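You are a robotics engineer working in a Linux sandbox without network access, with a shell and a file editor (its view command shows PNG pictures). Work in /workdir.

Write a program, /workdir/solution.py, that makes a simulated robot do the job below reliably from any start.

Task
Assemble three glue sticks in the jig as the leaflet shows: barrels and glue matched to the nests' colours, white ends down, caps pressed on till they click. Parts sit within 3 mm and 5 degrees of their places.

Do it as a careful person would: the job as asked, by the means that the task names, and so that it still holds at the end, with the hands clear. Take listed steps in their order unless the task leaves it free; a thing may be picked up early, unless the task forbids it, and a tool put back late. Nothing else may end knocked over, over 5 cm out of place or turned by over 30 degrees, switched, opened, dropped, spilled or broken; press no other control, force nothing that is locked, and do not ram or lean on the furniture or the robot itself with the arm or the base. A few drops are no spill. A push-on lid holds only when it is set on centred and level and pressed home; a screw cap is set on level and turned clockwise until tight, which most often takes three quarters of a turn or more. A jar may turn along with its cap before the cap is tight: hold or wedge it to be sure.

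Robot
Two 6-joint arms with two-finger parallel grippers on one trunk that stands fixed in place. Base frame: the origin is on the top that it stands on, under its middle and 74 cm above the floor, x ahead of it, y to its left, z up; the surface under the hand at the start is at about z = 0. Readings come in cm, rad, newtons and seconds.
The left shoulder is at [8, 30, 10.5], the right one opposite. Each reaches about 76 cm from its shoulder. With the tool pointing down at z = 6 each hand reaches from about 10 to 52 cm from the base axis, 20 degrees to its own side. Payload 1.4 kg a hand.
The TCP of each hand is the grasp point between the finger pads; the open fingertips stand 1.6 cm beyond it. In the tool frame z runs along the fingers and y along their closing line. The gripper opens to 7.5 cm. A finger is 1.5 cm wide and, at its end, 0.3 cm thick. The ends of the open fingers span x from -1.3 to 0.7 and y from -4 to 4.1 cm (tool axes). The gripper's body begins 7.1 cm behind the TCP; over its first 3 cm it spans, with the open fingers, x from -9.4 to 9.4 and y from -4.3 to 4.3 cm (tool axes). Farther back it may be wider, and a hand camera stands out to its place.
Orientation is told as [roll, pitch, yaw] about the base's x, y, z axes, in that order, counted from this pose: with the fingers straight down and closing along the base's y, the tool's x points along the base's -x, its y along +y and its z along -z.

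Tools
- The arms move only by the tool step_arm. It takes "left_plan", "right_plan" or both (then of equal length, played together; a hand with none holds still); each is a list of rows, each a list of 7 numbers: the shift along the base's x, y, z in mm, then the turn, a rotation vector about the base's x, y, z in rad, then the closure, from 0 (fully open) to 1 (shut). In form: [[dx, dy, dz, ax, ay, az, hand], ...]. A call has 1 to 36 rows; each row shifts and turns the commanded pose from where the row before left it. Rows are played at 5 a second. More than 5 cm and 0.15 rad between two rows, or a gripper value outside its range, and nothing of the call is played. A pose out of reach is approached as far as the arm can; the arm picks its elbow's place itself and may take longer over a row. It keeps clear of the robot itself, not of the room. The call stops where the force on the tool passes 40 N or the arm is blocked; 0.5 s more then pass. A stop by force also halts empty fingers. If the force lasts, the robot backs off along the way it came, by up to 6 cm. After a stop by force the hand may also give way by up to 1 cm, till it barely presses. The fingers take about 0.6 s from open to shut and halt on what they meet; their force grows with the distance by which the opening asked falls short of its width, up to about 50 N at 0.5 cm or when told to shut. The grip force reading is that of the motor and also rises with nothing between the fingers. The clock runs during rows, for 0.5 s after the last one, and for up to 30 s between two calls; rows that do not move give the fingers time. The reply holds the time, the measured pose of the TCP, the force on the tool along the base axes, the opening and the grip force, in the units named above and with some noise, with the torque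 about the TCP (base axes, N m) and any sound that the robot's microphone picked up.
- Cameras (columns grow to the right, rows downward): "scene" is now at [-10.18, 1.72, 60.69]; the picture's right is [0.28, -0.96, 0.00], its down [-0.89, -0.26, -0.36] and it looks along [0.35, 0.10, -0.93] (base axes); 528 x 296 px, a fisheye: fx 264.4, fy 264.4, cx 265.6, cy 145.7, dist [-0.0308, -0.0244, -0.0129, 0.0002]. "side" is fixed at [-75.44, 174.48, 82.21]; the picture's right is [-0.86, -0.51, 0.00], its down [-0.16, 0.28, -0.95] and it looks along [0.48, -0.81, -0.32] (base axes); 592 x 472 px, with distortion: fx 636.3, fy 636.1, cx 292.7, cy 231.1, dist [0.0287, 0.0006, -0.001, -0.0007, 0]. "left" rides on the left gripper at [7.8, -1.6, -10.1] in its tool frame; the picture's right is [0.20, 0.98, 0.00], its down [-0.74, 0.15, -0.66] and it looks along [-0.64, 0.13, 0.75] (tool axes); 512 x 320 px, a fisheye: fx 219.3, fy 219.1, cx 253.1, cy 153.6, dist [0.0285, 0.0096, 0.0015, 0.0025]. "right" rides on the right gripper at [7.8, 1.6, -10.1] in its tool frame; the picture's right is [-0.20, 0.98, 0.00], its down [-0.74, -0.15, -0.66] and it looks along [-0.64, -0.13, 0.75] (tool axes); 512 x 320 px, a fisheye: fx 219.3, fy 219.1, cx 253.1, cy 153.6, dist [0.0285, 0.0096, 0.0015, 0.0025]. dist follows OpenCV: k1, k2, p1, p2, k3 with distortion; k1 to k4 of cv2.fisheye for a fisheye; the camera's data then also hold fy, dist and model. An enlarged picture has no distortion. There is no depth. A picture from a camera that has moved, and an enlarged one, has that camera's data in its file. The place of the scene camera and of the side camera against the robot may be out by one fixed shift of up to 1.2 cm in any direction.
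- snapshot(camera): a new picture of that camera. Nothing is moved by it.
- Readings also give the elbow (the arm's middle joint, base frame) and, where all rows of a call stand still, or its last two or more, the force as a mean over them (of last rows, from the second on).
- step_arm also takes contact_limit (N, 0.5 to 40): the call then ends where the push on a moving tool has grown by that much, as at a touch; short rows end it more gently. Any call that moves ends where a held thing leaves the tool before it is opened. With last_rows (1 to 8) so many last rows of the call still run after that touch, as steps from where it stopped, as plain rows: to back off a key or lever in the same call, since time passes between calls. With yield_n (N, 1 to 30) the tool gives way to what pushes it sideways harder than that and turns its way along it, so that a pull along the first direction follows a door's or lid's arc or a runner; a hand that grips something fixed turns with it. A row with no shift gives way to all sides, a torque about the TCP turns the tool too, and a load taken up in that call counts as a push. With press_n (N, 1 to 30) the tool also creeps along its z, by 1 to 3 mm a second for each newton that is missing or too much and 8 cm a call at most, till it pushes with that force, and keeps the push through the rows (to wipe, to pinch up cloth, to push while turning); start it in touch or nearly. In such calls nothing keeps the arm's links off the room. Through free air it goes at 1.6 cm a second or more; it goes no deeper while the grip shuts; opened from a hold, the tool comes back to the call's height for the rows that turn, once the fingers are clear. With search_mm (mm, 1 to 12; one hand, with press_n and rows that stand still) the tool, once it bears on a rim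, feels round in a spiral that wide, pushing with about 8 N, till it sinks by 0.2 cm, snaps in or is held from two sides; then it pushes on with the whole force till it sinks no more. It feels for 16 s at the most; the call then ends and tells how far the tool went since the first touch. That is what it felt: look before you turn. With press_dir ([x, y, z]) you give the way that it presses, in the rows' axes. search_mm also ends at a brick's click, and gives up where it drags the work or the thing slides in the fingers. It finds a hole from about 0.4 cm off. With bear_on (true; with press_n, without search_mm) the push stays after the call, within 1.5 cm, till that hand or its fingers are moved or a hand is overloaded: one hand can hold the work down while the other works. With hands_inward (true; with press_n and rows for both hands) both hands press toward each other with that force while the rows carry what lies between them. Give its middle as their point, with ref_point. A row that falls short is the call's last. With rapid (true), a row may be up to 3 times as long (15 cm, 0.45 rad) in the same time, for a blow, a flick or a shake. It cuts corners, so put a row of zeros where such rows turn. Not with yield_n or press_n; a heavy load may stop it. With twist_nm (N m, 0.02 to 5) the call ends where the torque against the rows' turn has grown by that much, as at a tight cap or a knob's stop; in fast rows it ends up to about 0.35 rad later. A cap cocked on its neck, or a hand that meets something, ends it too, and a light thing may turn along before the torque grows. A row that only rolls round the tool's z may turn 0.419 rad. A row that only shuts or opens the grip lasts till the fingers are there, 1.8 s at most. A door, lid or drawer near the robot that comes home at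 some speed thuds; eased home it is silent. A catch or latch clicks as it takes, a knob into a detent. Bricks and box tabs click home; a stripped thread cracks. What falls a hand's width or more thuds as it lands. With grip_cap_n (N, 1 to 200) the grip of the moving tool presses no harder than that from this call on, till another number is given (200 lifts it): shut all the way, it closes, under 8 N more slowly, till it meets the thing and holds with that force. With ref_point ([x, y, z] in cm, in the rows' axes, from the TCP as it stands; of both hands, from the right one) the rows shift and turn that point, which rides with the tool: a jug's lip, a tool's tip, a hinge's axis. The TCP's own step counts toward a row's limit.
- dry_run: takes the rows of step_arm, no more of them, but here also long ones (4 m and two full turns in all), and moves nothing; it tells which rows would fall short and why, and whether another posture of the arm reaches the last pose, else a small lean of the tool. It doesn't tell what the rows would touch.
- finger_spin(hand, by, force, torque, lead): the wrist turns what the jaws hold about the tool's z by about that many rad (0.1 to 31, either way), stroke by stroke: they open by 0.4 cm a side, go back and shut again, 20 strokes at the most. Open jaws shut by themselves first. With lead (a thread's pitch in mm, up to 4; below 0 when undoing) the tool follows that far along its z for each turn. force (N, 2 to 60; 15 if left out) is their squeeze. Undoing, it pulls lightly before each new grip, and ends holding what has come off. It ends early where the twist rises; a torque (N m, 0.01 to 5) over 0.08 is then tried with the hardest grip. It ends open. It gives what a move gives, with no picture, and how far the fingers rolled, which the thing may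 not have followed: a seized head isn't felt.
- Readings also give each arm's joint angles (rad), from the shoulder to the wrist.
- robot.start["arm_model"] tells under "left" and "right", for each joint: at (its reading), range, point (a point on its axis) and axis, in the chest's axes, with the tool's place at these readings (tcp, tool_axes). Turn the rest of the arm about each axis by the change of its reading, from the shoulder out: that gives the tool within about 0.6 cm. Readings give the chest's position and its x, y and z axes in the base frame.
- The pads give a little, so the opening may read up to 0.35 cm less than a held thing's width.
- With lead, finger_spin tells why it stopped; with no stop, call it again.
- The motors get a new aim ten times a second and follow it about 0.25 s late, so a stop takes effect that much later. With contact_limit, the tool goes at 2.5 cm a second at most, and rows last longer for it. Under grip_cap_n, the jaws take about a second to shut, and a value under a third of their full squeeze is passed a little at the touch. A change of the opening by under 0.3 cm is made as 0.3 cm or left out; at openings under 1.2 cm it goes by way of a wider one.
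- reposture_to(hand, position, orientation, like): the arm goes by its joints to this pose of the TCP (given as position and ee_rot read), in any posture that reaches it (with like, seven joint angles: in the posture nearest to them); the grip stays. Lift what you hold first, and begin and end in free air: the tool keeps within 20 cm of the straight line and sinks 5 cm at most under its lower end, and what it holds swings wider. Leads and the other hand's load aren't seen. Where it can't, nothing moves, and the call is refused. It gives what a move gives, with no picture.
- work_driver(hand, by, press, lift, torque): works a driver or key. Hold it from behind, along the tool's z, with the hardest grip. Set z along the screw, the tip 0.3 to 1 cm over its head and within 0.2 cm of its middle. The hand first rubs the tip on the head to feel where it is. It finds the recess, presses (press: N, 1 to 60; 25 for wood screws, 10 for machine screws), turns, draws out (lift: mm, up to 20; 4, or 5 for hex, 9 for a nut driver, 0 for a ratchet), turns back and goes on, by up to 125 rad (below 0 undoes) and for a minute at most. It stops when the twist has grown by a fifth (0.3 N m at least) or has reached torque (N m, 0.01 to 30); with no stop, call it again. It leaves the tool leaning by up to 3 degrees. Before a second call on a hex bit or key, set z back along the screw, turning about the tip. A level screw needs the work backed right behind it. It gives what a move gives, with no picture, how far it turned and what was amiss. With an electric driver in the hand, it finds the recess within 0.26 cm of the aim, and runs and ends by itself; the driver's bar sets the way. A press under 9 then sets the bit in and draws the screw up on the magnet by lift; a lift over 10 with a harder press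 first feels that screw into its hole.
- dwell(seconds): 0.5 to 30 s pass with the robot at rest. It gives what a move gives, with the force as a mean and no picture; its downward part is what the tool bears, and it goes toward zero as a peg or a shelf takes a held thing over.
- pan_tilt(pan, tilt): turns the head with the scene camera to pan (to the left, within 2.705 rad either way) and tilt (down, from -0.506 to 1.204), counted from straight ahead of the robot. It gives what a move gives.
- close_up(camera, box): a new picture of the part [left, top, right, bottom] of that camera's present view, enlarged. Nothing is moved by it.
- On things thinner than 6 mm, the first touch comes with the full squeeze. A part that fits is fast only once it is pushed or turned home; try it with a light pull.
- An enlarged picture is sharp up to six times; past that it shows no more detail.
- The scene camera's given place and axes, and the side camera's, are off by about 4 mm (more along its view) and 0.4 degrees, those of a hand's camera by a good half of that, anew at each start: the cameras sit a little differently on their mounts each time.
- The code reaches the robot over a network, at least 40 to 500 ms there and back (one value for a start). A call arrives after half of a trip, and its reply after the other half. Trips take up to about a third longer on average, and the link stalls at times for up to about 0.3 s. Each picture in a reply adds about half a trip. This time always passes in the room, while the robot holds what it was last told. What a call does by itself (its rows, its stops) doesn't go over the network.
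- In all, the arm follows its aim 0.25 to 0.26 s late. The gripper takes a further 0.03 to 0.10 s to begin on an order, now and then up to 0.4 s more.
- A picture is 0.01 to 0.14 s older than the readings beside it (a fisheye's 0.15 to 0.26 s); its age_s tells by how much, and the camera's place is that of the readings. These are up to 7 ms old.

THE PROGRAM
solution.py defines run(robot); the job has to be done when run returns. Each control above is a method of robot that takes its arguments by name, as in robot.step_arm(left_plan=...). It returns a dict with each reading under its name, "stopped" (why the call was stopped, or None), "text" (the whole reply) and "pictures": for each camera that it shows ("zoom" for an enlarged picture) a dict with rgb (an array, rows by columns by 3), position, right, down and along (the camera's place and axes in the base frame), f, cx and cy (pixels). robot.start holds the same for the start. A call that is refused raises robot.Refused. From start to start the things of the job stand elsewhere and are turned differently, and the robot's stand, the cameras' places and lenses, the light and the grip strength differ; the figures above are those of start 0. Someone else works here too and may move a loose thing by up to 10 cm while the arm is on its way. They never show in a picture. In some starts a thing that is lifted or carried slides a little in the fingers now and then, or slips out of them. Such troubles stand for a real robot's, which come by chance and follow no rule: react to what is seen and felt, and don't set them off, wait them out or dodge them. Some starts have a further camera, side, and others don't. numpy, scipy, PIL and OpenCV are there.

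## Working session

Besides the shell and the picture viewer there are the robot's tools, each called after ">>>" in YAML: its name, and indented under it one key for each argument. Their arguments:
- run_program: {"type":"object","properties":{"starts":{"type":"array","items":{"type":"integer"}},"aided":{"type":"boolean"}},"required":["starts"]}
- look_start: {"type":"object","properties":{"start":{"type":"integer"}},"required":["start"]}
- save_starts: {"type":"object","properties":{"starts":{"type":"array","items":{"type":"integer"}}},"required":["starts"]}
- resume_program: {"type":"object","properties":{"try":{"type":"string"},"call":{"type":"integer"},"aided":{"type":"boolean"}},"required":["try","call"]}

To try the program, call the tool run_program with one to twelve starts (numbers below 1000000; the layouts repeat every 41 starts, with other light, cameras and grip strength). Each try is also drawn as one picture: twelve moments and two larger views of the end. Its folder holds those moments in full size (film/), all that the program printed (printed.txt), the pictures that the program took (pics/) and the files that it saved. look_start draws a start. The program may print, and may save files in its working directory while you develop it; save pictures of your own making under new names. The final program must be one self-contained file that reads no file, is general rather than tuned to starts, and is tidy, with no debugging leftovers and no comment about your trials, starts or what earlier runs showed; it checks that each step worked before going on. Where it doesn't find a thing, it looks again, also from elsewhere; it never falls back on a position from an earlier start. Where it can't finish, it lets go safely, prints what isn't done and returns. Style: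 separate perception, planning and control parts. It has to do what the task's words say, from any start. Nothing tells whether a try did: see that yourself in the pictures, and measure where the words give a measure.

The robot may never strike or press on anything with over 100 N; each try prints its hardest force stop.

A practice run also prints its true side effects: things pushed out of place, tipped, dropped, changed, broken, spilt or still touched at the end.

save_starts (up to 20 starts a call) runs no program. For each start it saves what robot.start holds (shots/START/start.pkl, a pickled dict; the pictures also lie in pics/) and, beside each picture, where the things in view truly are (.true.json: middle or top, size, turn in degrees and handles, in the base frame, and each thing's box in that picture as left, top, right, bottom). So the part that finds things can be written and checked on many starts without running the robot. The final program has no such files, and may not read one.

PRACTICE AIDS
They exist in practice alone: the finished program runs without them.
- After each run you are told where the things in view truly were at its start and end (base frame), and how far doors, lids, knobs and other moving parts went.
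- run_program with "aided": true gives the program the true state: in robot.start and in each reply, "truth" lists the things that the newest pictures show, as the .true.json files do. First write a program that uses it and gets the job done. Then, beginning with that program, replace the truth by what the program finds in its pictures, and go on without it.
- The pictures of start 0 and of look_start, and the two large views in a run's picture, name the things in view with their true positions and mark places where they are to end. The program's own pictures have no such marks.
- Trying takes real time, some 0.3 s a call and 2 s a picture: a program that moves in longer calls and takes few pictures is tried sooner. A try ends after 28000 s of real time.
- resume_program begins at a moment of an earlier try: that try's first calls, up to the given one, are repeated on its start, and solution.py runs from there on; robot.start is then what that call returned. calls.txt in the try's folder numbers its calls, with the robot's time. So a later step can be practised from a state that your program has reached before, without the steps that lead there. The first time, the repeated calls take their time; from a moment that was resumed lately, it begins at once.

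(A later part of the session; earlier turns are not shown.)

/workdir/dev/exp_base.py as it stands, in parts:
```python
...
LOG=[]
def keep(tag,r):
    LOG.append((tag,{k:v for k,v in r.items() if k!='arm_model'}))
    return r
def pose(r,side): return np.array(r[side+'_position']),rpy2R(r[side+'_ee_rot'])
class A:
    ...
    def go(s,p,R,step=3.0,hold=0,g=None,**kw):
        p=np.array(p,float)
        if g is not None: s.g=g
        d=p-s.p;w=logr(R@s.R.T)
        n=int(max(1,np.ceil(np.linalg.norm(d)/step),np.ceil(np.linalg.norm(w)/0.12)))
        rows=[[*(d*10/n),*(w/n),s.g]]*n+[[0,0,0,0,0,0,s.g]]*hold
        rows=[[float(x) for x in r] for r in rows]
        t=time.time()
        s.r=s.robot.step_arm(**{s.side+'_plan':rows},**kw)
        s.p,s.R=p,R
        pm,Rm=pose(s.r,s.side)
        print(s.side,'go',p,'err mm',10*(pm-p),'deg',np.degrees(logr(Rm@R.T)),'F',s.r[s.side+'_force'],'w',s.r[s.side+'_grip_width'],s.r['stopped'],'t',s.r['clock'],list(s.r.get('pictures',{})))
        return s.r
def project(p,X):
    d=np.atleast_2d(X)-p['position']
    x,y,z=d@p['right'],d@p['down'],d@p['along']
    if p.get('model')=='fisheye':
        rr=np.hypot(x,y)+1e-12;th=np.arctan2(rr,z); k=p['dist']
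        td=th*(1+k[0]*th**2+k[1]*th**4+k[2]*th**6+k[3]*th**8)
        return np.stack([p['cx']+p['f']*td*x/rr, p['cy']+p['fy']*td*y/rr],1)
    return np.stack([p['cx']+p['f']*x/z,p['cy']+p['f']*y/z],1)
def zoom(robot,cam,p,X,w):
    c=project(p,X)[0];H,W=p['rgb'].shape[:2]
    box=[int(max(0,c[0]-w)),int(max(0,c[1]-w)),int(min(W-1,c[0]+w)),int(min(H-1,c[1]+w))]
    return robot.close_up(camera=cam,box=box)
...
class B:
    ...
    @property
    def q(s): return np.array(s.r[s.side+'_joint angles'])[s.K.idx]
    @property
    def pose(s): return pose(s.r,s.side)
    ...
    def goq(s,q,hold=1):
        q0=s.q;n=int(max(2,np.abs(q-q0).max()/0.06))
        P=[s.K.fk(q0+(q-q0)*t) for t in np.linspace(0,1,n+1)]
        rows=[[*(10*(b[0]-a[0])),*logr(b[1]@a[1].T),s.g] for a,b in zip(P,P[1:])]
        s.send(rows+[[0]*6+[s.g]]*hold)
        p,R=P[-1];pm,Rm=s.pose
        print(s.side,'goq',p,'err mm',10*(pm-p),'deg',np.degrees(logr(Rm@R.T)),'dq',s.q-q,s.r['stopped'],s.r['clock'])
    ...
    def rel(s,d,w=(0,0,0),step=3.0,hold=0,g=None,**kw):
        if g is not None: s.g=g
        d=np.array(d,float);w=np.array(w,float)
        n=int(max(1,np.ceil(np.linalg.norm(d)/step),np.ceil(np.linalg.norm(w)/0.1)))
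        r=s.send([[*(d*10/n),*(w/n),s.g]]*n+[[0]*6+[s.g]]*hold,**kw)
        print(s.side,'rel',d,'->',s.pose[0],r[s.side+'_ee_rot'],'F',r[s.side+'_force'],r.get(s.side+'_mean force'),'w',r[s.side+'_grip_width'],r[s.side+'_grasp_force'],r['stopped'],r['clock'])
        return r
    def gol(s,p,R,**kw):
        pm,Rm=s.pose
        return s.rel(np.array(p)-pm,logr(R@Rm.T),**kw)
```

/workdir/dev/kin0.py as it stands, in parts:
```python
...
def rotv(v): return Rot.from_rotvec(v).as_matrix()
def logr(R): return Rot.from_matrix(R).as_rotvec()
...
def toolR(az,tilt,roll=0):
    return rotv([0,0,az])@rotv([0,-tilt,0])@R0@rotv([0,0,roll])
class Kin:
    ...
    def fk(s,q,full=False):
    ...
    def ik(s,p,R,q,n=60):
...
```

```bash
cd /workdir/dev; cat > /tmp/a.py <<'EOF'
exec(open('/workdir/dev/kin0.py').read()); exec(open('/workdir/dev/exp_base.py').read())
L=pickle.load(open('/workdir/runs/007_start0/log.pkl','rb'))
s=pickle.load(open('/workdir/shots/0/start.pkl','rb'));K=Kin(s,'left')
ims=[];last=None
for tag,r in L:
    if tag=='grip': print(r.keys()); break
import re
txt=open('/workdir/runs/007_start0/printed.txt').read()
poses=[([26,0,24],toolR(-1.57,0.9)),([26,0,24],toolR(-0.5,0.5)),([26,0,24],toolR(-1.57,1.3,-0.9)),([26,0,24],toolR(-1.57,1.3,0.7))]
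for (tag,r),(p,R) in zip([l for l in L if l[0]=='grip'],poses):
    z=r['pictures']['zoom'];im=cv2.resize(z['rgb'][:,:,::-1],None,fx=1.5,fy=1.5)
    im=(255*(im/255.)**0.6).astype(np.uint8)
    p=np.array(p,float)
    for x in range(-10,15,5):
        for zz in range(-25,6,5):
            u=project(z,p+R@[x,0,zz])[0]*1.5
            cv2.circle(im,(int(u[0]),int(u[1])),2,(0,0,255),-1)
            if x==-10 or zz==5: cv2.putText(im,f'{x},{zz}',(int(u[0])+3,int(u[1])),0,0.4,(0,0,255),1)
    u=project(z,p+R@[7.8,-1.6,-10.1])[0]*1.5;cv2.circle(im,(int(u[0]),int(u[1])),4,(0,255,255),-1)
    ims.append(im)
cv2.imwrite('/workdir/view/m.png',np.vstack([np.hstack(ims[:2]),np.hstack(ims[2:])]))
EOF
python3 /tmp/a.py; grep '>>' ../runs/007*/printed.txt | head
```

```text
dict_keys(['stopped', 'text', '2.11 times; it has an f, cx and cy of its own', 'truth', 'pictures'])
```

View /workdir/view/m.png

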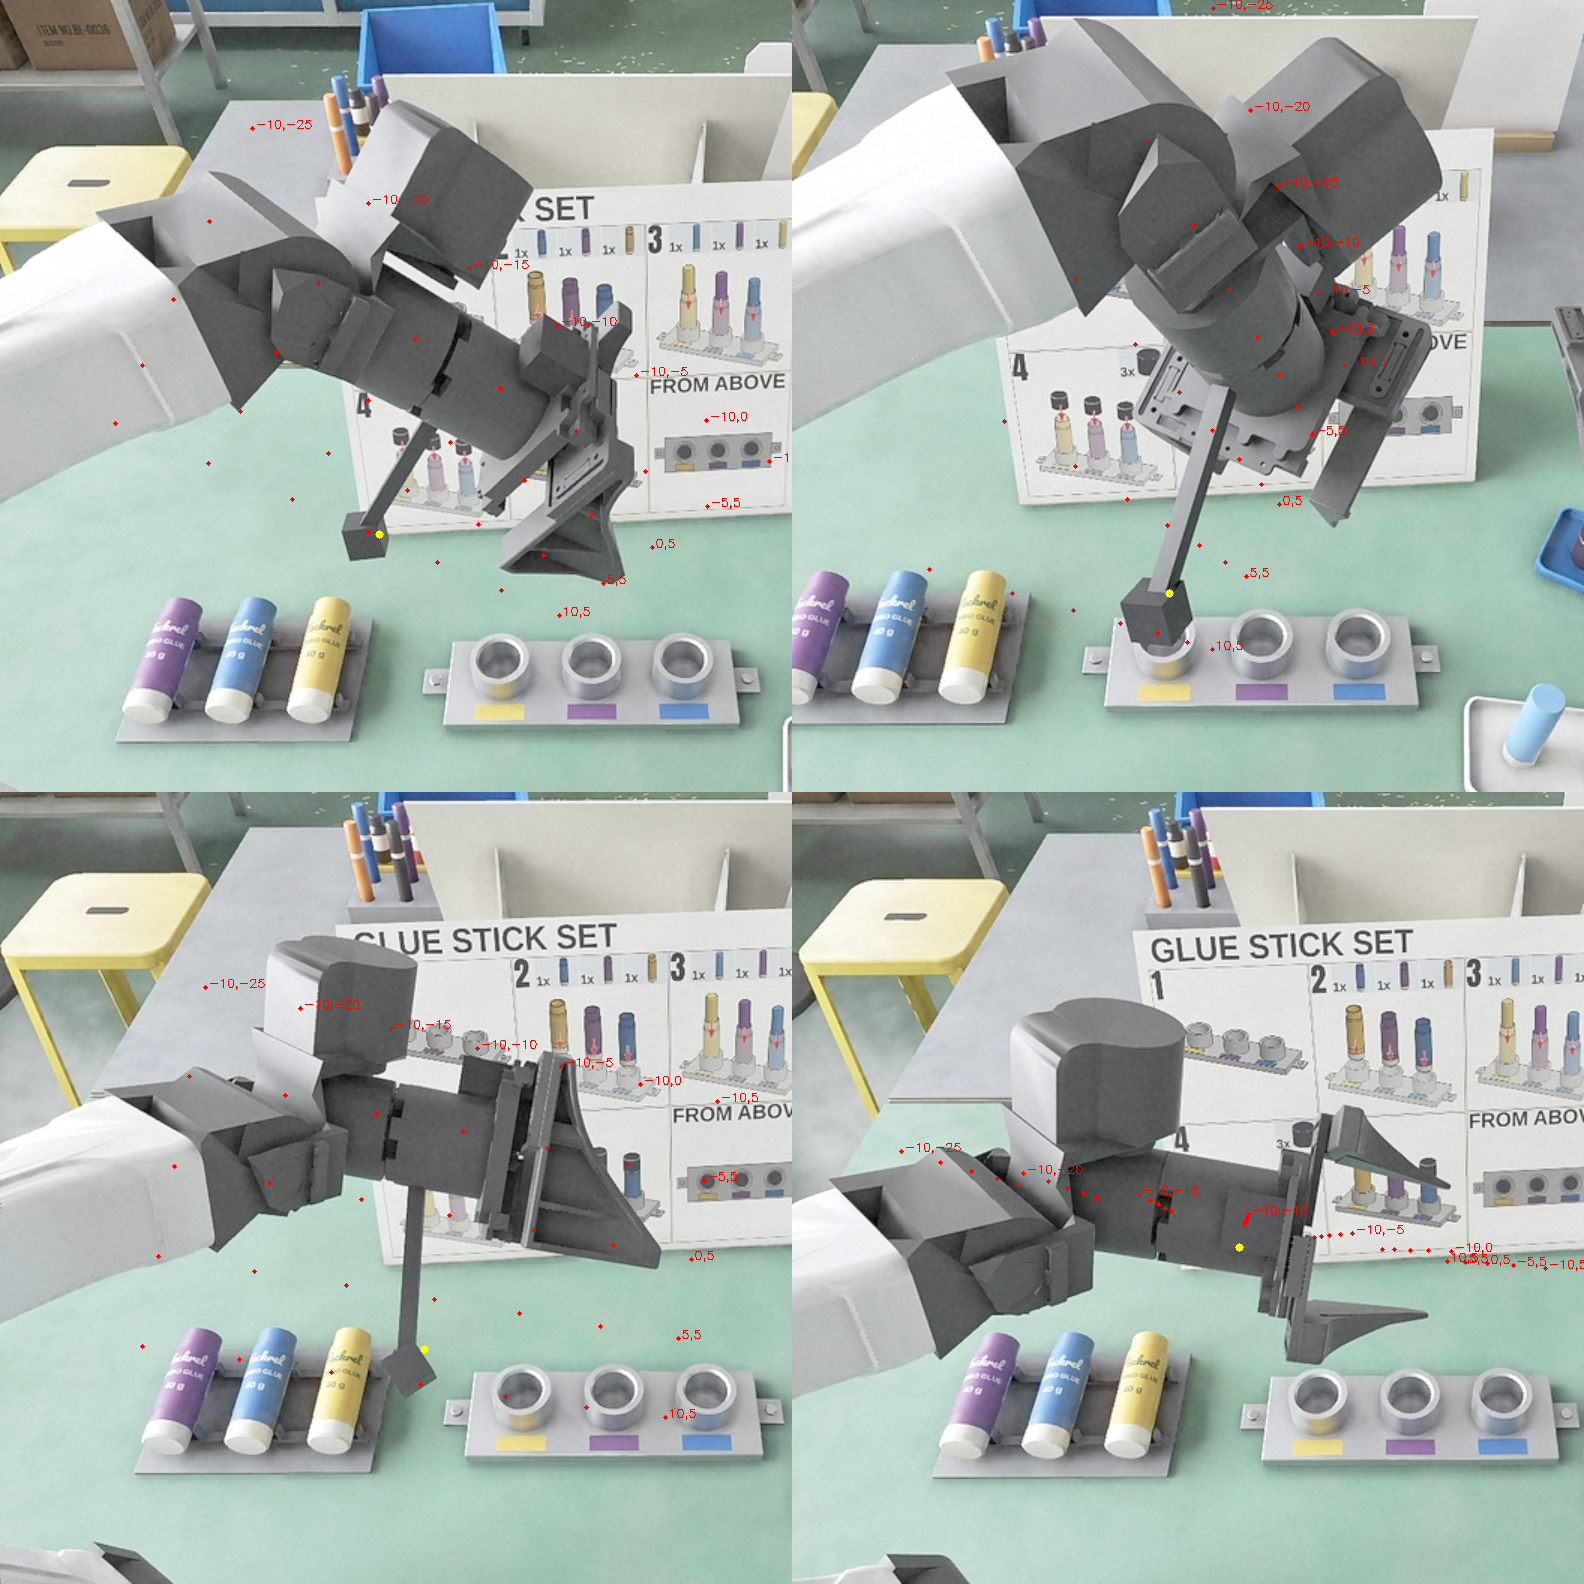

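```bash
cd /workdir/dev; cat > vis0.py <<'EOF'
import cv2
from scipy.optimize import least_squares
from scipy.ndimage import gaussian_filter1d
def orth(M):
    U,_,V=np.linalg.svd(np.array(M,float)); return U@V
class View:
    def __init__(s,p):
        s.o=np.array(p['position'],float); s.A=orth([p['right'],p['down'],p['along']])
        s.f=np.array([p['f'],p.get('fy',p['f'])]); s.c=np.array([p['cx'],p['cy']])
        s.k=np.array(p['dist']) if p.get('model')=='fisheye' else None
        s.rgb=np.array(p['rgb']); s.im=cv2.GaussianBlur(s.rgb.astype(np.float32),(0,0),0.8)
        s.hsv=cv2.cvtColor(s.im/255,cv2.COLOR_RGB2HSV)
    def project(s,X):
        d=(X-s.o)@s.A.T
        if s.k is None: return s.c+s.f*d[...,:2]/np.maximum(d[...,2:],1e-3)
        rr=np.hypot(d[...,0],d[...,1])+1e-12;th=np.arctan2(rr,d[...,2]);k=s.k
        td=th*(1+k[0]*th**2+k[1]*th**4+k[2]*th**6+k[3]*th**8)
        return s.c+s.f*d[...,:2]*(td/rr)[...,None]
    def sample(s,im,uv):
        sh=uv.shape[:-1];u=uv.reshape(-1,uv.shape[-2],2).astype(np.float32)
        o=cv2.remap(im,u[...,0],u[...,1],cv2.INTER_LINEAR,borderMode=cv2.BORDER_REPLICATE)
        return o.reshape(sh+im.shape[2:])
    def inside(s,uv,m=3):
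        H,W=s.rgb.shape[:2]; return (uv[...,0]>m)&(uv[...,0]<W-1-m)&(uv[...,1]>m)&(uv[...,1]<H-1-m)
    def member(s,hue):
        h,sat=s.hsv[...,0],s.hsv[...,1]
        dh=np.abs((h-hue+180)%360-180)
        return (np.clip((32-dh)/10,0,1)*np.clip((sat-0.15)/0.12,0,1)).astype(np.float32)
def circle(c,r,n=32):
    a=np.arange(n)*2*np.pi/n
    return np.array(c)+r*np.stack([np.cos(a),np.sin(a),0*a],1),np.stack([-np.sin(a),np.cos(a),0*a],1)
def rect(x0,x1,y0,y1,z,step=0.6):
    C=np.array([[x0,y0,z],[x1,y0,z],[x1,y1,z],[x0,y1,z]]);P=[];T=[]
    for a,b in zip(C,np.roll(C,-1,0)):
        n=max(2,int(round(np.linalg.norm(b-a),0)/step));t=(np.arange(n)+.5)/n
        P.append(a+t[:,None]*(b-a));T.append(np.tile((b-a)/np.linalg.norm(b-a),(n,1)))
    return np.vstack(P),np.vstack(T)
def edges(v,P,T,L):
    u=v.project(P);t=v.project(P+0.01*T)-u;t/=np.linalg.norm(t,axis=1)[:,None]+1e-12
    n=np.stack([t[:,1],-t[:,0]],1)
    s=np.arange(-L-3,L+3.01,0.5)
    pr=sum(v.sample(v.im,u[:,None]+s[None,:,None]*n[:,None]+k*t[:,None]) for k in (-1.5,0,1.5))/3
    g=np.linalg.norm(gaussian_filter1d(pr,1.5,axis=1,order=1),axis=2)*2
    w=g*np.exp(-0.5*(s/(0.7*L))**2)
    pk=np.zeros_like(g,bool);pk[:,1:-1]=(g[:,1:-1]>=g[:,:-2])&(g[:,1:-1]>g[:,2:])
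    w[~pk]=0;w[:,np.abs(s)>L]=0
    i=np.clip(w.argmax(1),1,len(s)-2);r=np.arange(len(u))
    a,b,c=g[r,i-1],g[r,i],g[r,i+1]
    off=s[i]+0.5*np.clip(0.5*(a-c)/(a-2*b+c-1e-9),-.5,.5)
    ok=(w[r,i]>0)&(b>3)&v.inside(u)
    return u+off[:,None]*n,n,ok
EOF
cat > jigfit.py <<'EOF'
import sys
for f in ('kin0','exp_base','vis0'): exec(open(f'/workdir/dev/{f}.py').read())
def model(d):
    H,h,ro,rc,ri,ch,x0,x1,ly,px0,px1,py=d
    P=[];T=[]
    for y in (-7.5,0,7.5):
        for a in (circle([0,y,H],ro),circle([0,y,H],rc),circle([0,y,H-ch],ri),rect(x0,x1,y-ly,y+ly,h)):
            P.append(a[0]);T.append(a[1])
    a=rect(px0,px1,-py,py,h,1.0);P.append(a[0]);T.append(a[1])
    return np.vstack(P),np.vstack(T)
D0=np.array([4.2,1.2,2.4,1.95,1.72,0.2,-4.1,-2.75,2.0,-4.6,3.4,12.0])
def place(x,P,J,piv): return (P+J-piv)@rotv(x[3:6]).T+piv+x[:3]
def init(v,J,piv):
    M=[v.member(h) for h in (215,290,48)]
    gx,gy=np.meshgrid([-3.9,-3.4,-2.95],np.linspace(-1.8,1.8,7));I=np.stack([gx.ravel(),gy.ravel(),0*gx.ravel()+1.2],1)
    O=rect(-4.35,-2.5,-2.3,2.3,1.2)[0]
    rng=np.random.default_rng(0);mu=np.zeros(6);C=np.diag([.5,.5,.5,.06,.06,.06])**2
    for it in range(14):
        X=rng.multivariate_normal(mu,C,600);Rs=Rot.from_rotvec(X[:,3:]).as_matrix();sc=np.zeros(len(X))
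        for m,y in zip(M,(-7.5,0,7.5)):
            for Q,sg in ((I,1),(O,-1)):
                W=np.einsum('nij,kj->nki',Rs,Q+[0,y,0]+J-piv)+piv+X[:,None,:3]
                u=v.project(W);sc+=sg*(v.sample(m,u)*v.inside(u)).mean(1)
        sc-=0.01*((X/[.5,.5,.5,.06,.06,.06])**2).sum(1)
        E=X[np.argsort(-sc)[:60]];mu=E.mean(0);C=0.8*np.cov(E.T)+0.2*C
    return mu,sc.max()
items=[]
for run,yj in (('007_start0',0),('007_start17',0),('007_start13',10)):
    L=pickle.load(open(f'/workdir/runs/{run}/log.pkl','rb'))
    for (t0,r0),(tag,r) in zip(L,L[1:]):
        if tag.startswith('jig'):
            v=View(r['pictures']['zoom']);J=np.array([28.,yj,0]);side=tag[4:]
            x,sc=init(v,J,v.o)
            items.append(dict(run=run,side=side,v=v,J=J,x=x,sc=sc,r=r0))
d=D0.copy()
for L in (10,6,4,3,3,2,2):
    P,T=model(d)
    for it in items:
        for _ in range(2):
            v=it['v'];x=it['x']
            it['e']=e,n,ok=edges(v,place(x,P,it['J'],v.o),T@rotv(x[3:]).T,L)
            f=lambda x:((v.project(place(x,P,it['J'],v.o))-e)*n).sum(1)[ok]
            s=least_squares(f,x,loss='cauchy',f_scale=max(0.4,L/6));it['x']=s.x;it['res']=np.median(np.abs(s.fun));it['n']=ok.sum()
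    if L<=6:
        good=[it for it in items if it['res']<1 and it['sc']>1.5]
        def F(z):
            P,T=model(z[:12])
            return np.concatenate([((it['v'].project(place(z[12+6*i:18+6*i],P,it['J'],it['v'].o))-it['e'][0])*it['e'][1]).sum(1)[it['e'][2]] for i,it in enumerate(good)]+[[1000*(z[0]-4.2)]])
        from scipy.sparse import lil_matrix
        N=[it['e'][2].sum() for it in good];S=lil_matrix((sum(N)+1,12+6*len(good)));S[:,:12]=1;k=0
        for i,n in enumerate(N): S[k:k+n,12+6*i:18+6*i]=1;k+=n
        s=least_squares(F,np.r_[d,np.concatenate([it['x'] for it in good])],jac_sparsity=S,loss='cauchy',f_scale=0.5,max_nfev=15,x_scale='jac')
        d=s.x[:12]
        for i,it in enumerate(good): it['x']=s.x[12+6*i:18+6*i]
        print(L,len(good),d)
out=[]
for it in items:
    x=it['x'];v=it['v'];R=rotv(x[3:])
    if it['side']=='scene': print(it['run'],'scene',x[:3],np.degrees(x[3:]),it['res']);continue
    p,Rm=pose(it['r'],it['side'])
    pt=R.T@(p-v.o-x[:3])+v.o
    print(f"{it['side'][0]} sc{it['sc']:.1f} res{it['res']:.2f} tcp err mm",np.round(10*(pt-p),1),'rot(base)',np.round(-np.degrees(x[3:]),1),'rot(tool)',np.round(-np.degrees(Rm.T@x[3:]),1))
    out.append(dict(run=it['run'],side=it['side'],q=np.array(it['r'][it['side']+'_joint angles'])[[0,1,3,4,5,6]],p=p,R=Rm,pt=pt,Rt=R.T@Rm,res=it['res']))
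pickle.dump(out,open('/tmp/err.pkl','wb'))
EOF
time python3 jigfit.py
```

```text
6 59 [ 4.201  1.299  2.395  1.892  1.713  0.234 -4.118 -2.717  2.026 -4.533  3.393 12.039]
4 59 [ 4.2    1.346  2.393  1.897  1.71   0.237 -4.11  -2.716  2.011 -4.527  3.377 12.014]
3 59 [ 4.2    1.376  2.393  1.902  1.708  0.233 -4.108 -2.717  2.001 -4.524  3.372 11.987]
3 59 [ 4.2    1.394  2.393  1.904  1.707  0.23  -4.107 -2.716  1.997 -4.521  3.372 11.972]
2 59 [ 4.2    1.402  2.393  1.908  1.706  0.226 -4.105 -2.715  1.995 -4.52   3.376 11.964]
2 59 [ 4.2    1.404  2.394  1.909  1.706  0.225 -4.104 -2.713  1.995 -4.518  3.381 11.961]
007_start0 scene [-0.293 -0.15  -0.011] [ 0.1   -0.127  0.186] 0.12829639537266924Traceback (most recent call last):
  File "/workdir/dev/jigfit.py", line 60, in <module>
    p,Rm=pose(it['r'],it['side'])
         ~~~~^^^^^^^^^^^^^^^^^^^^
  File "<string>", line 7, in pose
KeyError: 'left_position'

real	0m22.458s
user	0m29.811s
sys	0m0.684s
```

```bash
cd /workdir/dev; python3 - <<'EOF'
s=open('jigfit.py').read()
s=s.replace("D0=np.array([4.2,1.2,2.4,1.95,1.72,0.2,-4.1,-2.75,2.0,-4.6,3.4,12.0])","D0=np.array([4.0,1.2,2.4,1.91,1.705,0.22,-4.1,-2.71,2.0,-4.52,3.38,11.96])").replace("z[0]-4.2","z[0]-4.0")
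s=s.replace("    p,Rm=pose(it['r'],it['side'])\n","""    st=pickle.load(open(f"/workdir/shots/{it['run'][9:]}/start.pkl",'rb'));p0,R0_=pose(st,it['side']);v0=View(st['pictures'][it['side']])
    Rm=v.A.T@v0.A@R0_;p=v.o-Rm@R0_.T@(v0.o-p0);K=Kin(st,it['side']);q,_=K.ik(p,Rm,K.q0,200)
""").replace("q=np.array(it['r'][it['side']+'_joint angles'])[[0,1,3,4,5,6]]","q=q")
s=s.replace("'rot(tool)',np.round(-np.degrees(Rm.T@x[3:]),1))","'rot(tool)',np.round(-np.degrees(Rm.T@x[3:]),1),np.round(q,1))")
open('jigfit.py','w').write(s)
EOF
python3 jigfit.py | tail -64
```

```text
3 59 [ 4.     1.199  2.395  1.906  1.707  0.226 -4.097 -2.706  1.994 -4.511  3.395 11.959]
3 59 [ 4.     1.198  2.395  1.907  1.707  0.226 -4.096 -2.705  1.994 -4.51   3.398 11.959]
2 59 [ 4.     1.197  2.396  1.91   1.706  0.224 -4.096 -2.704  1.994 -4.51   3.401 11.96 ]
2 59 [ 4.     1.196  2.396  1.911  1.706  0.223 -4.095 -2.703  1.994 -4.509  3.404 11.961]
007_start0 scene [-0.088 -0.165  0.329] [0.11  0.08  0.193] 0.12320850920797316
l sc2.8 res0.14 tcp err mm [ 1.6 -7.1  1.1] rot(base) [-1.5 -1.1 -2.1] rot(tool) [ 0.6 -1.8  2. ] [1.  0.2 1.4 1.2 1.6 0. ]
l sc3.0 res0.14 tcp err mm [-0.6 -4.8  0.7] rot(base) [-1.3 -0.8 -2.1] rot(tool) [ 1.5 -1.2  1.8] [1.  0.3 1.3 1.3 1.7 0.6]
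l sc3.0 res0.14 tcp err mm [-1.6 -4.1  0.4] rot(base) [-1.2 -0.5 -2.1] rot(tool) [ 1.8 -0.5  1.7] [1.  0.3 1.3 1.4 1.8 0.9]
l sc3.0 res0.17 tcp err mm [-0.7 -4.  -0.9] rot(base) [-1.5 -0.8 -2.2] rot(tool) [ 1.6 -0.9  2. ] [0.9 0.5 1.1 1.4 1.7 0.8]
l sc3.0 res0.19 tcp err mm [-2.4 -4.2  1.9] rot(base) [-0.8 -0.8 -2. ] rot(tool) [ 1.5 -1.   1.5] [ 1.2 -0.   1.8  1.   2.   0.7]
l sc2.9 res0.18 tcp err mm [-0.7 -7.   3.7] rot(base) [-1.  -1.8 -2.2] rot(tool) [ 0.5 -1.9  2.3] [ 1.  -0.2  2.   0.8  1.6  0. ]
l sc2.5 res0.20 tcp err mm [-0.6 -8.6  4.4] rot(base) [-1.2 -1.4 -2. ] rot(tool) [ 0.  -1.9  1.9] [ 1.1 -0.2  2.   0.8  1.6 -0.3]
l sc3.0 res0.17 tcp err mm [-0.2 -4.9  3.1] rot(base) [-1.  -2.2 -2.2] rot(tool) [ 1.  -1.8  2.5] [ 0.9 -0.2  2.   0.8  1.5  0.3]
l sc2.5 res0.19 tcp err mm [ 1.5 -8.4  2.7] rot(base) [-1.6 -1.8 -2. ] rot(tool) [-0.3 -1.9  2.4] [ 0.9 -0.   1.7  1.   1.3 -0.4]
l sc2.8 res0.17 tcp err mm [ 1.9 -7.   0.8] rot(base) [-1.6 -1.  -2.1] rot(tool) [ 0.7 -1.8  1.9] [1.  0.2 1.4 1.2 1.6 0. ]
r sc2.9 res0.22 tcp err mm [  3.5 -18.5  -6.3] rot(base) [-4.9  2.2 -1.6] rot(tool) [1.5 5.2 1.3] [1.  0.2 1.4 1.2 1.6 0. ]
r sc3.0 res0.14 tcp err mm [  3.9 -16.2  -6.1] rot(base) [-4.6  1.6 -1.5] rot(tool) [4.  3.2 0.3] [1.  0.3 1.3 1.3 1.7 0.6]
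r sc3.0 res0.14 tcp err mm [  4.7 -14.6  -5.4] rot(base) [-4.6  1.4 -1.4] rot(tool) [4.7 1.7 0. ] [1.  0.3 1.3 1.4 1.8 0.9]
r sc3.0 res0.17 tcp err mm [  3.4 -12.8  -2.8] rot(base) [-4.5  2.  -1.3] rot(tool) [4.5 2.3 0.8] [0.9 0.5 1.1 1.4 1.7 0.8]
r sc3.0 res0.26 tcp err mm [  6.7 -17.4 -10.5] rot(base) [-4.6  0.6 -1.5] rot(tool) [ 4.2  2.2 -1.1] [ 1.2 -0.   1.8  1.   2.   0.8]
r sc2.4 res0.33 tcp err mm [  2.6 -18.1 -13.4] rot(base) [-4.5  2.2 -1.3] rot(tool) [1.4 5.  0.6] [ 1.  -0.2  2.   0.8  1.6  0. ]
r sc2.7 res0.33 tcp err mm [  1.9 -15.2 -12.4] rot(base) [-4.2  2.9 -1.4] rot(tool) [2.7 4.4 1.2] [ 0.9 -0.2  2.   0.8  1.5  0.3]
r sc1.8 res0.33 tcp err mm [  5.5 -20.7 -13.7] rot(base) [-4.9  1.8 -1.6] rot(tool) [-0.   5.4  0.6] [ 1.1 -0.2  2.   0.8  1.6 -0.3]
r sc1.4 res0.32 tcp err mm [  2.  -18.7  -9.9] rot(base) [-4.8  3.  -1.3] rot(tool) [-1.1  5.3  2. ] [ 0.9 -0.1  1.8  1.   1.4 -0.4]
r sc2.9 res0.24 tcp err mm [  3.5 -18.6  -6.2] rot(base) [-4.8  2.1 -1.5] rot(tool) [1.4 5.1 1.2] [1.  0.2 1.4 1.2 1.6 0. ]
007_start17 scene [-0.454 -0.582  0.411] [ 0.288 -0.657 -0.241] 0.11590802972805082
l sc3.0 res0.17 tcp err mm [ 6.4  2.6 -0. ] rot(base) [ 2.8 -1.7 -3. ] rot(tool) [-2.   1.3  3.8] [1.  0.2 1.4 1.2 1.6 0. ]
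l sc3.0 res0.15 tcp err mm [6.3 3.2 0.6] rot(base) [ 3.2 -1.5 -3.1] rot(tool) [-2.4 -0.2  4. ] [1.  0.3 1.3 1.3 1.7 0.6]
l sc3.0 res0.17 tcp err mm [5.8 3.5 0.6] rot(base) [ 3.2 -1.3 -3.3] rot(tool) [-2.2 -1.   4.2] [1.  0.3 1.3 1.4 1.8 0.9]
l sc3.0 res0.17 tcp err mm [4.8 2.3 0.3] rot(base) [ 2.8 -0.9 -3.8] rot(tool) [-2.4 -0.7  4.1] [0.9 0.5 1.1 1.4 1.7 0.8]
l sc3.0 res0.18 tcp err mm [6.3 4.  0.1] rot(base) [ 3.8 -2.3 -2.6] rot(tool) [-2.2 -0.9  4.5] [ 1.2 -0.   1.8  1.   2.   0.7]
l sc3.0 res0.17 tcp err mm [ 4.9  2.8 -1.9] rot(base) [ 3.3 -2.5 -2.3] rot(tool) [-2.   1.3  4.2] [ 1.  -0.2  1.9  0.8  1.6  0. ]
l sc3.0 res0.17 tcp err mm [ 5.9  2.7 -0.9] rot(base) [ 3.3 -2.5 -2.1] rot(tool) [-1.4  2.   4. ] [ 1.1 -0.2  2.   0.8  1.6 -0.3]
l sc3.0 res0.17 tcp err mm [ 4.9  3.  -2.6] rot(base) [ 3.3 -2.4 -2.3] rot(tool) [-2.2  0.6  4.1] [ 0.9 -0.2  2.   0.8  1.5  0.3]
l sc2.9 res0.20 tcp err mm [ 5.3  2.1 -1.5] rot(base) [ 2.7 -2.1 -2.5] rot(tool) [-1.1  2.2  3.5] [ 0.9 -0.   1.7  1.   1.3 -0.4]
l sc3.0 res0.17 tcp err mm [ 6.6  2.5 -0. ] rot(base) [ 2.7 -1.7 -3. ] rot(tool) [-1.9  1.3  3.7] [1.  0.2 1.4 1.2 1.6 0. ]
r sc3.0 res0.20 tcp err mm [-2.8  5.4 -3.7] rot(base) [ 0.5 -0.5  1. ] rot(tool) [-0.2 -0.7 -1. ] [1.  0.2 1.4 1.2 1.6 0. ]
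r sc3.0 res0.16 tcp err mm [-3.   6.2 -4.2] rot(base) [ 0.5 -0.6  1. ] rot(tool) [-0.5 -0.7 -0.9] [1.  0.3 1.3 1.3 1.7 0.6]
r sc3.0 res0.16 tcp err mm [-2.6  6.9 -4.5] rot(base) [ 0.4 -0.5  0.9] rot(tool) [-0.7 -0.6 -0.7] [1.  0.3 1.3 1.4 1.8 0.9]
r sc3.0 res0.15 tcp err mm [-1.9  6.5 -4.5] rot(base) [ 0.7 -0.7  1. ] rot(tool) [-0.7 -0.7 -0.9] [0.9 0.5 1.1 1.4 1.7 0.8]
r sc3.0 res0.22 tcp err mm [-4.7  5.9 -4.2] rot(base) [ 0.  -0.7  1. ] rot(tool) [-0.4 -0.7 -0.9] [ 1.2 -0.   1.8  1.   2.   0.7]
r sc2.8 res0.26 tcp err mm [-4.9  5.  -2.7] rot(base) [ 0.3 -1.1  1.4] rot(tool) [-0.2 -1.  -1.6] [ 1.  -0.2  1.9  0.8  1.6  0. ]
r sc3.0 res0.24 tcp err mm [-3.7  4.7 -1.5] rot(base) [ 0.4 -1.3  1.3] rot(tool) [-0.4 -1.  -1.5] [ 0.9 -0.2  2.   0.8  1.5  0.3]
r sc2.2 res0.24 tcp err mm [-4.3  4.1 -3.1] rot(base) [ 0.3 -0.9  1.2] rot(tool) [ 0.  -0.7 -1.3] [ 1.1 -0.2  2.   0.8  1.6 -0.3]
r sc1.8 res0.20 tcp err mm [-3.6  4.4 -2.4] rot(base) [ 0.5 -0.9  1.3] rot(tool) [ 0.1 -0.7 -1.5] [ 0.9 -0.   1.8  1.   1.4 -0.4]
r sc3.0 res0.21 tcp err mm [-2.7  5.5 -3.6] rot(base) [ 0.5 -0.5  1. ] rot(tool) [-0.2 -0.7 -1. ] [1.  0.2 1.4 1.2 1.6 0. ]
007_start13 scene [-0.295  0.373  0.989] [-0.046  0.123  0.001] 0.12336411805597206
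l sc3.0 res0.14 tcp err mm [ 3.8  9.2 -6.8] rot(base) [2.  2.3 1.4] rot(tool) [-0.3  3.1 -1.3] [ 0.8 -0.1  1.7  1.2  1.6  0. ]
l sc3.0 res0.13 tcp err mm [ 4.  10.3 -6.5] rot(base) [2.  2.  1.3] rot(tool) [-1.9  2.3 -0.8] [ 0.8 -0.   1.7  1.3  1.7  0.6]
l sc3.0 res0.13 tcp err mm [ 3.6 10.4 -6. ] rot(base) [2.  1.8 1.2] rot(tool) [-2.5  1.5 -0.5] [0.8 0.  1.6 1.3 1.8 1. ]
l sc3.0 res0.16 tcp err mm [ 2.4  8.2 -4.9] rot(base) [1.9 2.4 1.3] rot(tool) [-2.3  2.1 -1. ] [0.6 0.2 1.6 1.3 1.7 0.8]
l sc3.0 res0.18 tcp err mm [ 6.4 11.9 -8.9] rot(base) [2.2 1.4 1. ] rot(tool) [-2.1  1.7  0.2] [ 1.1 -0.3  2.   1.1  2.   0.8]
l sc3.0 res0.16 tcp err mm [  3.4   8.2 -10.7] rot(base) [1.9 2.2 0.7] rot(tool) [-0.3  2.9 -0.7] [ 0.8 -0.5  2.1  0.9  1.6  0. ]
l sc3.0 res0.16 tcp err mm [  5.    9.4 -10.9] rot(base) [2.2 2.  1. ] rot(tool) [ 0.5  3.  -0.7] [ 1.  -0.5  2.2  0.9  1.7 -0.2]
l sc3.0 res0.16 tcp err mm [  2.6   7.  -10.3] rot(base) [1.5 2.5 0.7] rot(tool) [-0.9  2.7 -1. ] [ 0.6 -0.5  2.2  0.9  1.5  0.3]
l sc3.0 res0.18 tcp err mm [ 2.3  7.  -8.3] rot(base) [1.8 2.8 1.2] rot(tool) [ 1.   2.8 -1.9] [ 0.6 -0.3  2.   1.   1.3 -0.4]
l sc3.0 res0.14 tcp err mm [ 3.8  9.2 -6.7] rot(base) [2.  2.4 1.3] rot(tool) [-0.2  3.1 -1.4] [ 0.8 -0.1  1.7  1.2  1.6  0. ]
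r sc3.0 res0.14 tcp err mm [ 5.8 -6.8 -9.5] rot(base) [-2.8  0.6 -0.5] rot(tool) [0.9 2.8 0.3] [1.1 0.6 0.8 1.4 1.6 0. ]
r sc3.0 res0.16 tcp err mm [  7.   -8.2 -10.8] rot(base) [-2.7  0.1 -0.4] rot(tool) [ 2.2  1.4 -0.9] [1.3 0.3 1.4 1.  2.  0.7]
r sc2.4 res0.13 tcp err mm [  4.3  -6.5 -11.6] rot(base) [-2.8  0.6 -0.3] rot(tool) [ 0.8  2.7 -0.2] [1.1 0.1 1.6 0.8 1.6 0. ]
r sc2.7 res0.13 tcp err mm [  3.8  -6.3 -11.5] rot(base) [-2.6  0.7 -0.3] rot(tool) [ 1.6  2.2 -0.1] [1.  0.1 1.7 0.8 1.5 0.3]
r sc1.9 res0.14 tcp err mm [  6.4  -7.6 -11.6] rot(base) [-2.8  0.5 -0.5] rot(tool) [-0.1  2.9 -0. ] [ 1.2  0.1  1.7  0.8  1.6 -0.3]
r sc1.9 res0.16 tcp err mm [  4.   -6.1 -10.6] rot(base) [-2.8  0.9 -0.3] rot(tool) [-0.4  2.8  0.6] [ 1.   0.3  1.4  1.   1.4 -0.4]
r sc2.9 res0.14 tcp err mm [ 6.2 -7.2 -9.5] rot(base) [-2.7  0.7 -0.6] rot(tool) [0.7 2.8 0.4] [1.1 0.6 0.8 1.4 1.6 0. ]
```

```bash
cd /workdir/dev; cat > /tmp/a.py <<'EOF'
for f in ('kin0','exp_base','vis0'): exec(open(f'/workdir/dev/{f}.py').read())
E=pickle.load(open('/tmp/err.pkl','rb'))
G={}
for e in E: G.setdefault((e['run'],e['side']),[]).append(e)
def grav(K,q):
    p,R,P,A=K.fk(q,True)
    m=[(1.2,(P[1]+P[2])/2,2),(1.0,(P[2]+P[3])/2,3),(0.45,P[3]*.5+P[4]*.5,4),(0.35,p+R@[-4.4,0,-16.5],5),(0.6,p+R@[-4.4,0,-8],6)]
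    t=np.zeros(6)
    for mass,c,n in m:
        for j in range(n): t[j]+=np.cross(c-P[j],[0,0,-9.81*mass])@A[j]/100
    return t
Ks={k:Kin(pickle.load(open(f"/workdir/shots/{k[0][9:]}/start.pkl",'rb')),k[1]) for k in G}
for k in G:
    for e in G[k]: e['g']=grav(Ks[k],e['q'])
def res(k,x,c):
    K=Ks[k];out=[]
    for e in G[k]:
        p,R=K.fk(e['q']+x[:6]+c*e['g'])
        cam=np.array([7.8,0,-10.1])
        p=p+R@(cam+x[6:9]);R=R@rotv(x[9:12]);p=p-R@cam
        out.append(np.r_[10*(p+x[12:15]-e['pt']),np.degrees(logr(R@e['Rt'].T))])
    return np.array(out)
sig=np.r_[[0.04]*6,[0.15]*3,[0.004]*3,[0.01,0.01,0.1]]
W=np.array([1,1,1,5,5,5])/0.4
keys=list(G)
for useg in (0,1):
    F=lambda z:np.concatenate([np.r_[(res(k,z[6+15*i:21+15*i],z[:6]*useg)*W).ravel(),z[6+15*i:21+15*i]/sig] for i,k in enumerate(keys)]+[z[:6]/0.02])
    s=least_squares(F,np.zeros(6+15*len(keys)),max_nfev=8);z=s.x
    print('compliance deg/Nm',np.degrees(z[:6]))
    for i,k in enumerate(keys):
        x=z[6+15*i:21+15*i]
        print(k,'dq',np.degrees(x[:6]).round(1),'mount',(10*x[6:9]).round(1),np.degrees(x[9:12]).round(2),'z',round(x[14],2),'rms',res(k,x,z[:6]*useg).std(0).round(2))
EOF
time python3 /tmp/a.py
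```

```text
compliance deg/Nm [0. 0. 0. 0. 0. 0.]
('007_start0', 'left') dq [ 0.8 -0.6  0.3 -1.6 -0.6 -1.5] mount [-1.4  1.7  0.3] [-0.37 -0.01 -0.07] z -0.18 rms [0.81 0.59 0.72 0.13 0.22 0.08]
('007_start0', 'right') dq [-1.7  2.   0.5  2.7  1.7 -0.4] mount [ 1.7  1.1 -3.1] [-0.94 -0.1  -0.06] z 0.44 rms [0.69 1.61 2.12 0.22 0.18 0.19]
('007_start17', 'left') dq [ 0.2  0.9  0.1  0.3  2.3 -3.6] mount [-1.8 -1.6 -1.2] [ 0.26 -0.04  0.11] z 0.35 rms [0.6  0.81 1.34 0.05 0.11 0.13]
('007_start17', 'right') dq [ 0.6 -0.   0.8 -1.5  0.  -0.5] mount [ 0.8  2.6 -0.9] [ 0.06 -0.12 -0.13] z -0.13 rms [0.59 0.44 0.67 0.15 0.19 0.21]
('007_start13', 'left') dq [-1.5  1.3  0.2  1.5  0.2 -0.3] mount [-1.   1.4  1.9] [ 0.54 -0.03 -0.07] z 0.12 rms [0.43 1.4  1.73 0.21 0.06 0.21]
('007_start13', 'right') dq [-0.7  1.   0.7  1.   0.8 -0.6] mount [-0.9 -0.5  1.8] [-0.33  0.1   0.02] z 0.2 rms [0.7  0.51 0.57 0.07 0.08 0.17]
compliance deg/Nm [ 0.     0.033  0.848 -0.757 -1.015  0.017]
('007_start0', 'left') dq [ 0.8 -0.6 -4.7 -0.9 -0.6 -1.5] mount [-1.   1.8  0.2] [-0.39  0.08 -0.08] z -0.31 rms [0.82 0.63 1.22 0.13 0.23 0.09]
('007_start0', 'right') dq [-1.7  1.9 -4.3  3.3  1.6 -0.4] mount [ 2.2  0.9 -3.1] [-0.93 -0.02 -0.05] z 0.37 rms [0.65 1.53 1.66 0.23 0.17 0.18]
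('007_start17', 'left') dq [ 0.2  0.9 -4.7  0.9  2.3 -3.6] mount [-1.3 -1.5 -1.3] [0.25 0.05 0.11] z 0.26 rms [0.48 0.76 0.87 0.06 0.1  0.13]
('007_start17', 'right') dq [ 0.6 -0.1 -4.1 -0.8 -0.  -0.5] mount [ 1.3  2.4 -1. ] [ 0.08 -0.04 -0.13] z -0.25 rms [0.61 0.48 1.14 0.14 0.2  0.2 ]
('007_start13', 'left') dq [-1.5  1.3 -4.4  1.9  0.2 -0.3] mount [-0.7  1.6  1.6] [ 0.55  0.08 -0.07] z 0.08 rms [0.41 1.3  1.3  0.2  0.05 0.21]
('007_start13', 'right') dq [-0.7  0.9 -4.4  1.8  0.8 -0.6] mount [-0.1 -0.6  1.7] [-0.33  0.2   0.02] z 0.1 rms [0.58 0.47 0.43 0.14 0.09 0.16]
real	0m8.732s
user	0m9.595s
sys	0m0.082s
```

```bash
cd /workdir/dev; cat >> exp_base.py <<'EOF'
import builtins
_out=open('out.txt','w')
def print(*a,**k): builtins.print(*a,file=_out,flush=True)
class C(B):
    def __init__(s,robot,side,dq,dz=0):
        B.__init__(s,robot,side);s.dq=np.radians(dq);s.dz=np.array([0,0,dz])
    def rd(s,p,R):
        q,e=s.K.ik(np.array(p,float)-s.dz,R,s.q+s.dq)
        if e>0.05: print('UNREACH',p)
        return q-s.dq
    def true(s):
        p,R=s.K.fk(s.q+s.dq);return p+s.dz,R
    def J(s,p,R): s.goq(s.rd(p,R))
    def L(s,p,R,n=1,**k):
        t=s.K.fk(s.rd(p,R))
        for i in range(n): s.gol(*t,**k)
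    def look(s,tag,X=None,w=110,snap=True):
        r=keep(tag,s.robot.snapshot(camera=s.side));p,R=s.pose
        X=p+R@np.array(X if X is not None else [1,0,1.])
        r=keep(tag+' zoom',zoom(s.robot,s.side,r['pictures'][s.side],X,w))
        for t in r['truth']:
            if tag.split()[0] in t['name'] and 'tray' not in t['name']: print('     truth',t['name'],t['centre'],t['tilt'],t['foot_top_z'])
        return r
def clos(w): return 1-w/7.5
EOF
cat > e3.py <<'EOF'
def run(robot):
    r=robot.pan_tilt(pan=0.0,tilt=0.9)
    sp=keep('scene',robot.snapshot(camera='scene'))['pictures']['scene']
    def sc(tag,X,w=45):
        r=keep(tag,zoom(robot,'scene',sp,X,w))
        for t in r['truth']:
            if tag.split()[0] in t['name'] and 'tray' not in t['name']: print('     truth',t['name'],t['centre'],t['tilt'],t['foot_top_z'])
    a=C(robot,'left',[0.2,0.9,0.1,0.3,2.3,-3.6],0.35)
    b=C(robot,'right',[0.6,0,0.8,-1.5,0,-0.5],-0.13)
    beta=0.4
    R=toolR(0,-beta);P=np.array([28.7,29,2.7]);a.g=clos(5.2)
    a.J(P+[0,0,9],toolR(0,0.0))
    a.L(P+[0,0,4.5],toolR(0,-0.25),hold=1);a.look('blue pre')
    a.L(P,R,step=1.5,hold=1,n=2);a.look('blue at')
    a.rel([0,0,0],g=1,hold=3,grip_cap_n=25);a.look('blue held')
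    a.L(P+[0,0,5],toolR(0,-0.2),step=1.5)
    a.L(P+[0,0,15],toolR(0,0.4))
    Rp=toolR(-1.0,np.pi/2-beta);N=np.array([28,-7.5,0])
    a.J(N+[0,0,17],Rp)
    a.L(N+[0,0,10.2],Rp,hold=1,n=2);a.look('blue hover',[4,0,2]);sc('blue s',N+[0,0,6])
    a.rel([0,0,-3.0],step=0.4,contact_limit=10,hold=2);a.look('blue in',[4,0,2])
    a.rel([0,0,0],g=clos(5.5),hold=2);a.look('blue rel',[4,0,2])
    a.rel(-6*Rp[:,2]+[0,0,3]);a.rel([0,0,8]);a.J([36,30,22],toolR(0,0.5));sc('blue s2',N+[0,0,6])
    T=[t for t in robot.start['truth'] if t['name']=='blue glue core'][0]
    th=0.55;R=toolR(0.9,th);P=np.array([*T['centre'][:2],7.7]);b.g=clos(4.8)
    b.J([36,-30,22],toolR(0,0.5));b.J(P+[0,0,12],R)
    b.L(P+[0,0,4.5],R,hold=1);b.look('blue cpre',[2,0,5])
    b.L(P,R,step=1.5,hold=1,n=2);b.look('blue cat')
    b.rel([0,0,0],g=1,hold=4,grip_cap_n=12);b.look('blue cheld')
    b.L(P+[0,0,13],R)
    Rp=toolR(0.8,th);b.J(N+[0,0,21],Rp)
    b.L(N+[0,0,19.8],Rp,hold=1,n=3);b.look('blue chover',[3.5,0,6]);sc('blue s3',N+[0,0,12])
    pickle.dump(LOG,open('log.pkl','wb'))
EOF
cat kin0.py exp_base.py e3.py > ../solution.py
cat > mont.py <<'EOF'
import sys,pickle,cv2,numpy as np,glob
run=sorted(glob.glob('/workdir/runs/'+sys.argv[1]+'*'))[-1]
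L=pickle.load(open(run+'/log.pkl','rb'));S=int(sys.argv[2]) if len(sys.argv)>2 else 400
ims=[]
for tag,r in L:
    if 'zoom' in r.get('pictures',{}):
        im=cv2.resize(r['pictures']['zoom']['rgb'][:,:,::-1],(S,S),interpolation=cv2.INTER_AREA);cv2.putText(im,tag,(3,14),0,0.5,(0,0,255),1);ims.append(im)
n=1600//S
while len(ims)%n: ims.append(ims[0]*0)
cv2.imwrite('/workdir/view/m.png',np.vstack([np.hstack(ims[i:i+n]) for i in range(0,len(ims),n)]))
EOF
```

```text
(no output)
```

>>> run_program:
  starts: [17]
  aided: true

```text
start 17: the program ran to its end; ended at 54 s after 51 calls; force stops 0; side effects: jumbo blue core is still touched; picture: runs/008_start17/film.png
truly, at the start (base frame, cm): yellow stick barrel middle [28.9, 22.5, 2.6], turned -90.0 degrees; yellow glue core middle [15.3, -15.8, 4.8], turned -94.0 degrees; purple stick barrel middle [28.9, 35.5, 2.6], turned -90.0 degrees; purple glue core middle [14.8, -21.8, 4.8], turned -94.0 degrees; blue stick barrel middle [28.9, 29.0, 2.6], turned -90.0 degrees; blue glue core middle [15.7, -9.8, 4.8], turned -94.0 degrees; jumbo stick cap middle [30.4, -25.7, 1.9], turned -80.0 degrees; jumbo stick cap middle [31.5, -31.6, 1.9], turned -80.0 degrees; jumbo stick cap middle [32.6, -37.5, 1.9], turned -80.0 degrees; stick cap tray middle [31.5, -31.6, 0.6], turned -80.0 degrees; glue core tray middle [15.3, -15.8, 0.6], turned -94.0 degrees; leaflet middle [58.2, 0.0, 13.3], turned -89.0 degrees
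truly, at the end (base frame, cm): yellow stick barrel middle [28.9, 22.5, 2.6], turned -90.0 degrees; yellow glue core middle [15.3, -15.8, 4.8], turned -94.0 degrees; purple stick barrel middle [28.9, 35.5, 2.6], turned -90.0 degrees; purple glue core middle [14.8, -21.8, 4.8], turned -94.0 degrees; blue stick barrel middle [28.0, -7.5, 6.4], turned -157.0 degrees; blue glue core middle [27.8, -7.3, 17.1], turned -101.0 degrees; jumbo stick cap middle [30.4, -25.7, 1.9], turned -80.0 degrees; jumbo stick cap middle [31.5, -31.6, 1.9], turned -80.0 degrees; jumbo stick cap middle [32.6, -37.5, 1.9], turned -80.0 degrees; glue core tray middle [15.3, -15.8, 0.6], turned -94.0 degrees; stick cap tray middle [31.5, -31.6, 0.6], turned -80.0 degrees; leaflet middle [58.2, 0.0, 13.3], turned -89.0 degrees
```

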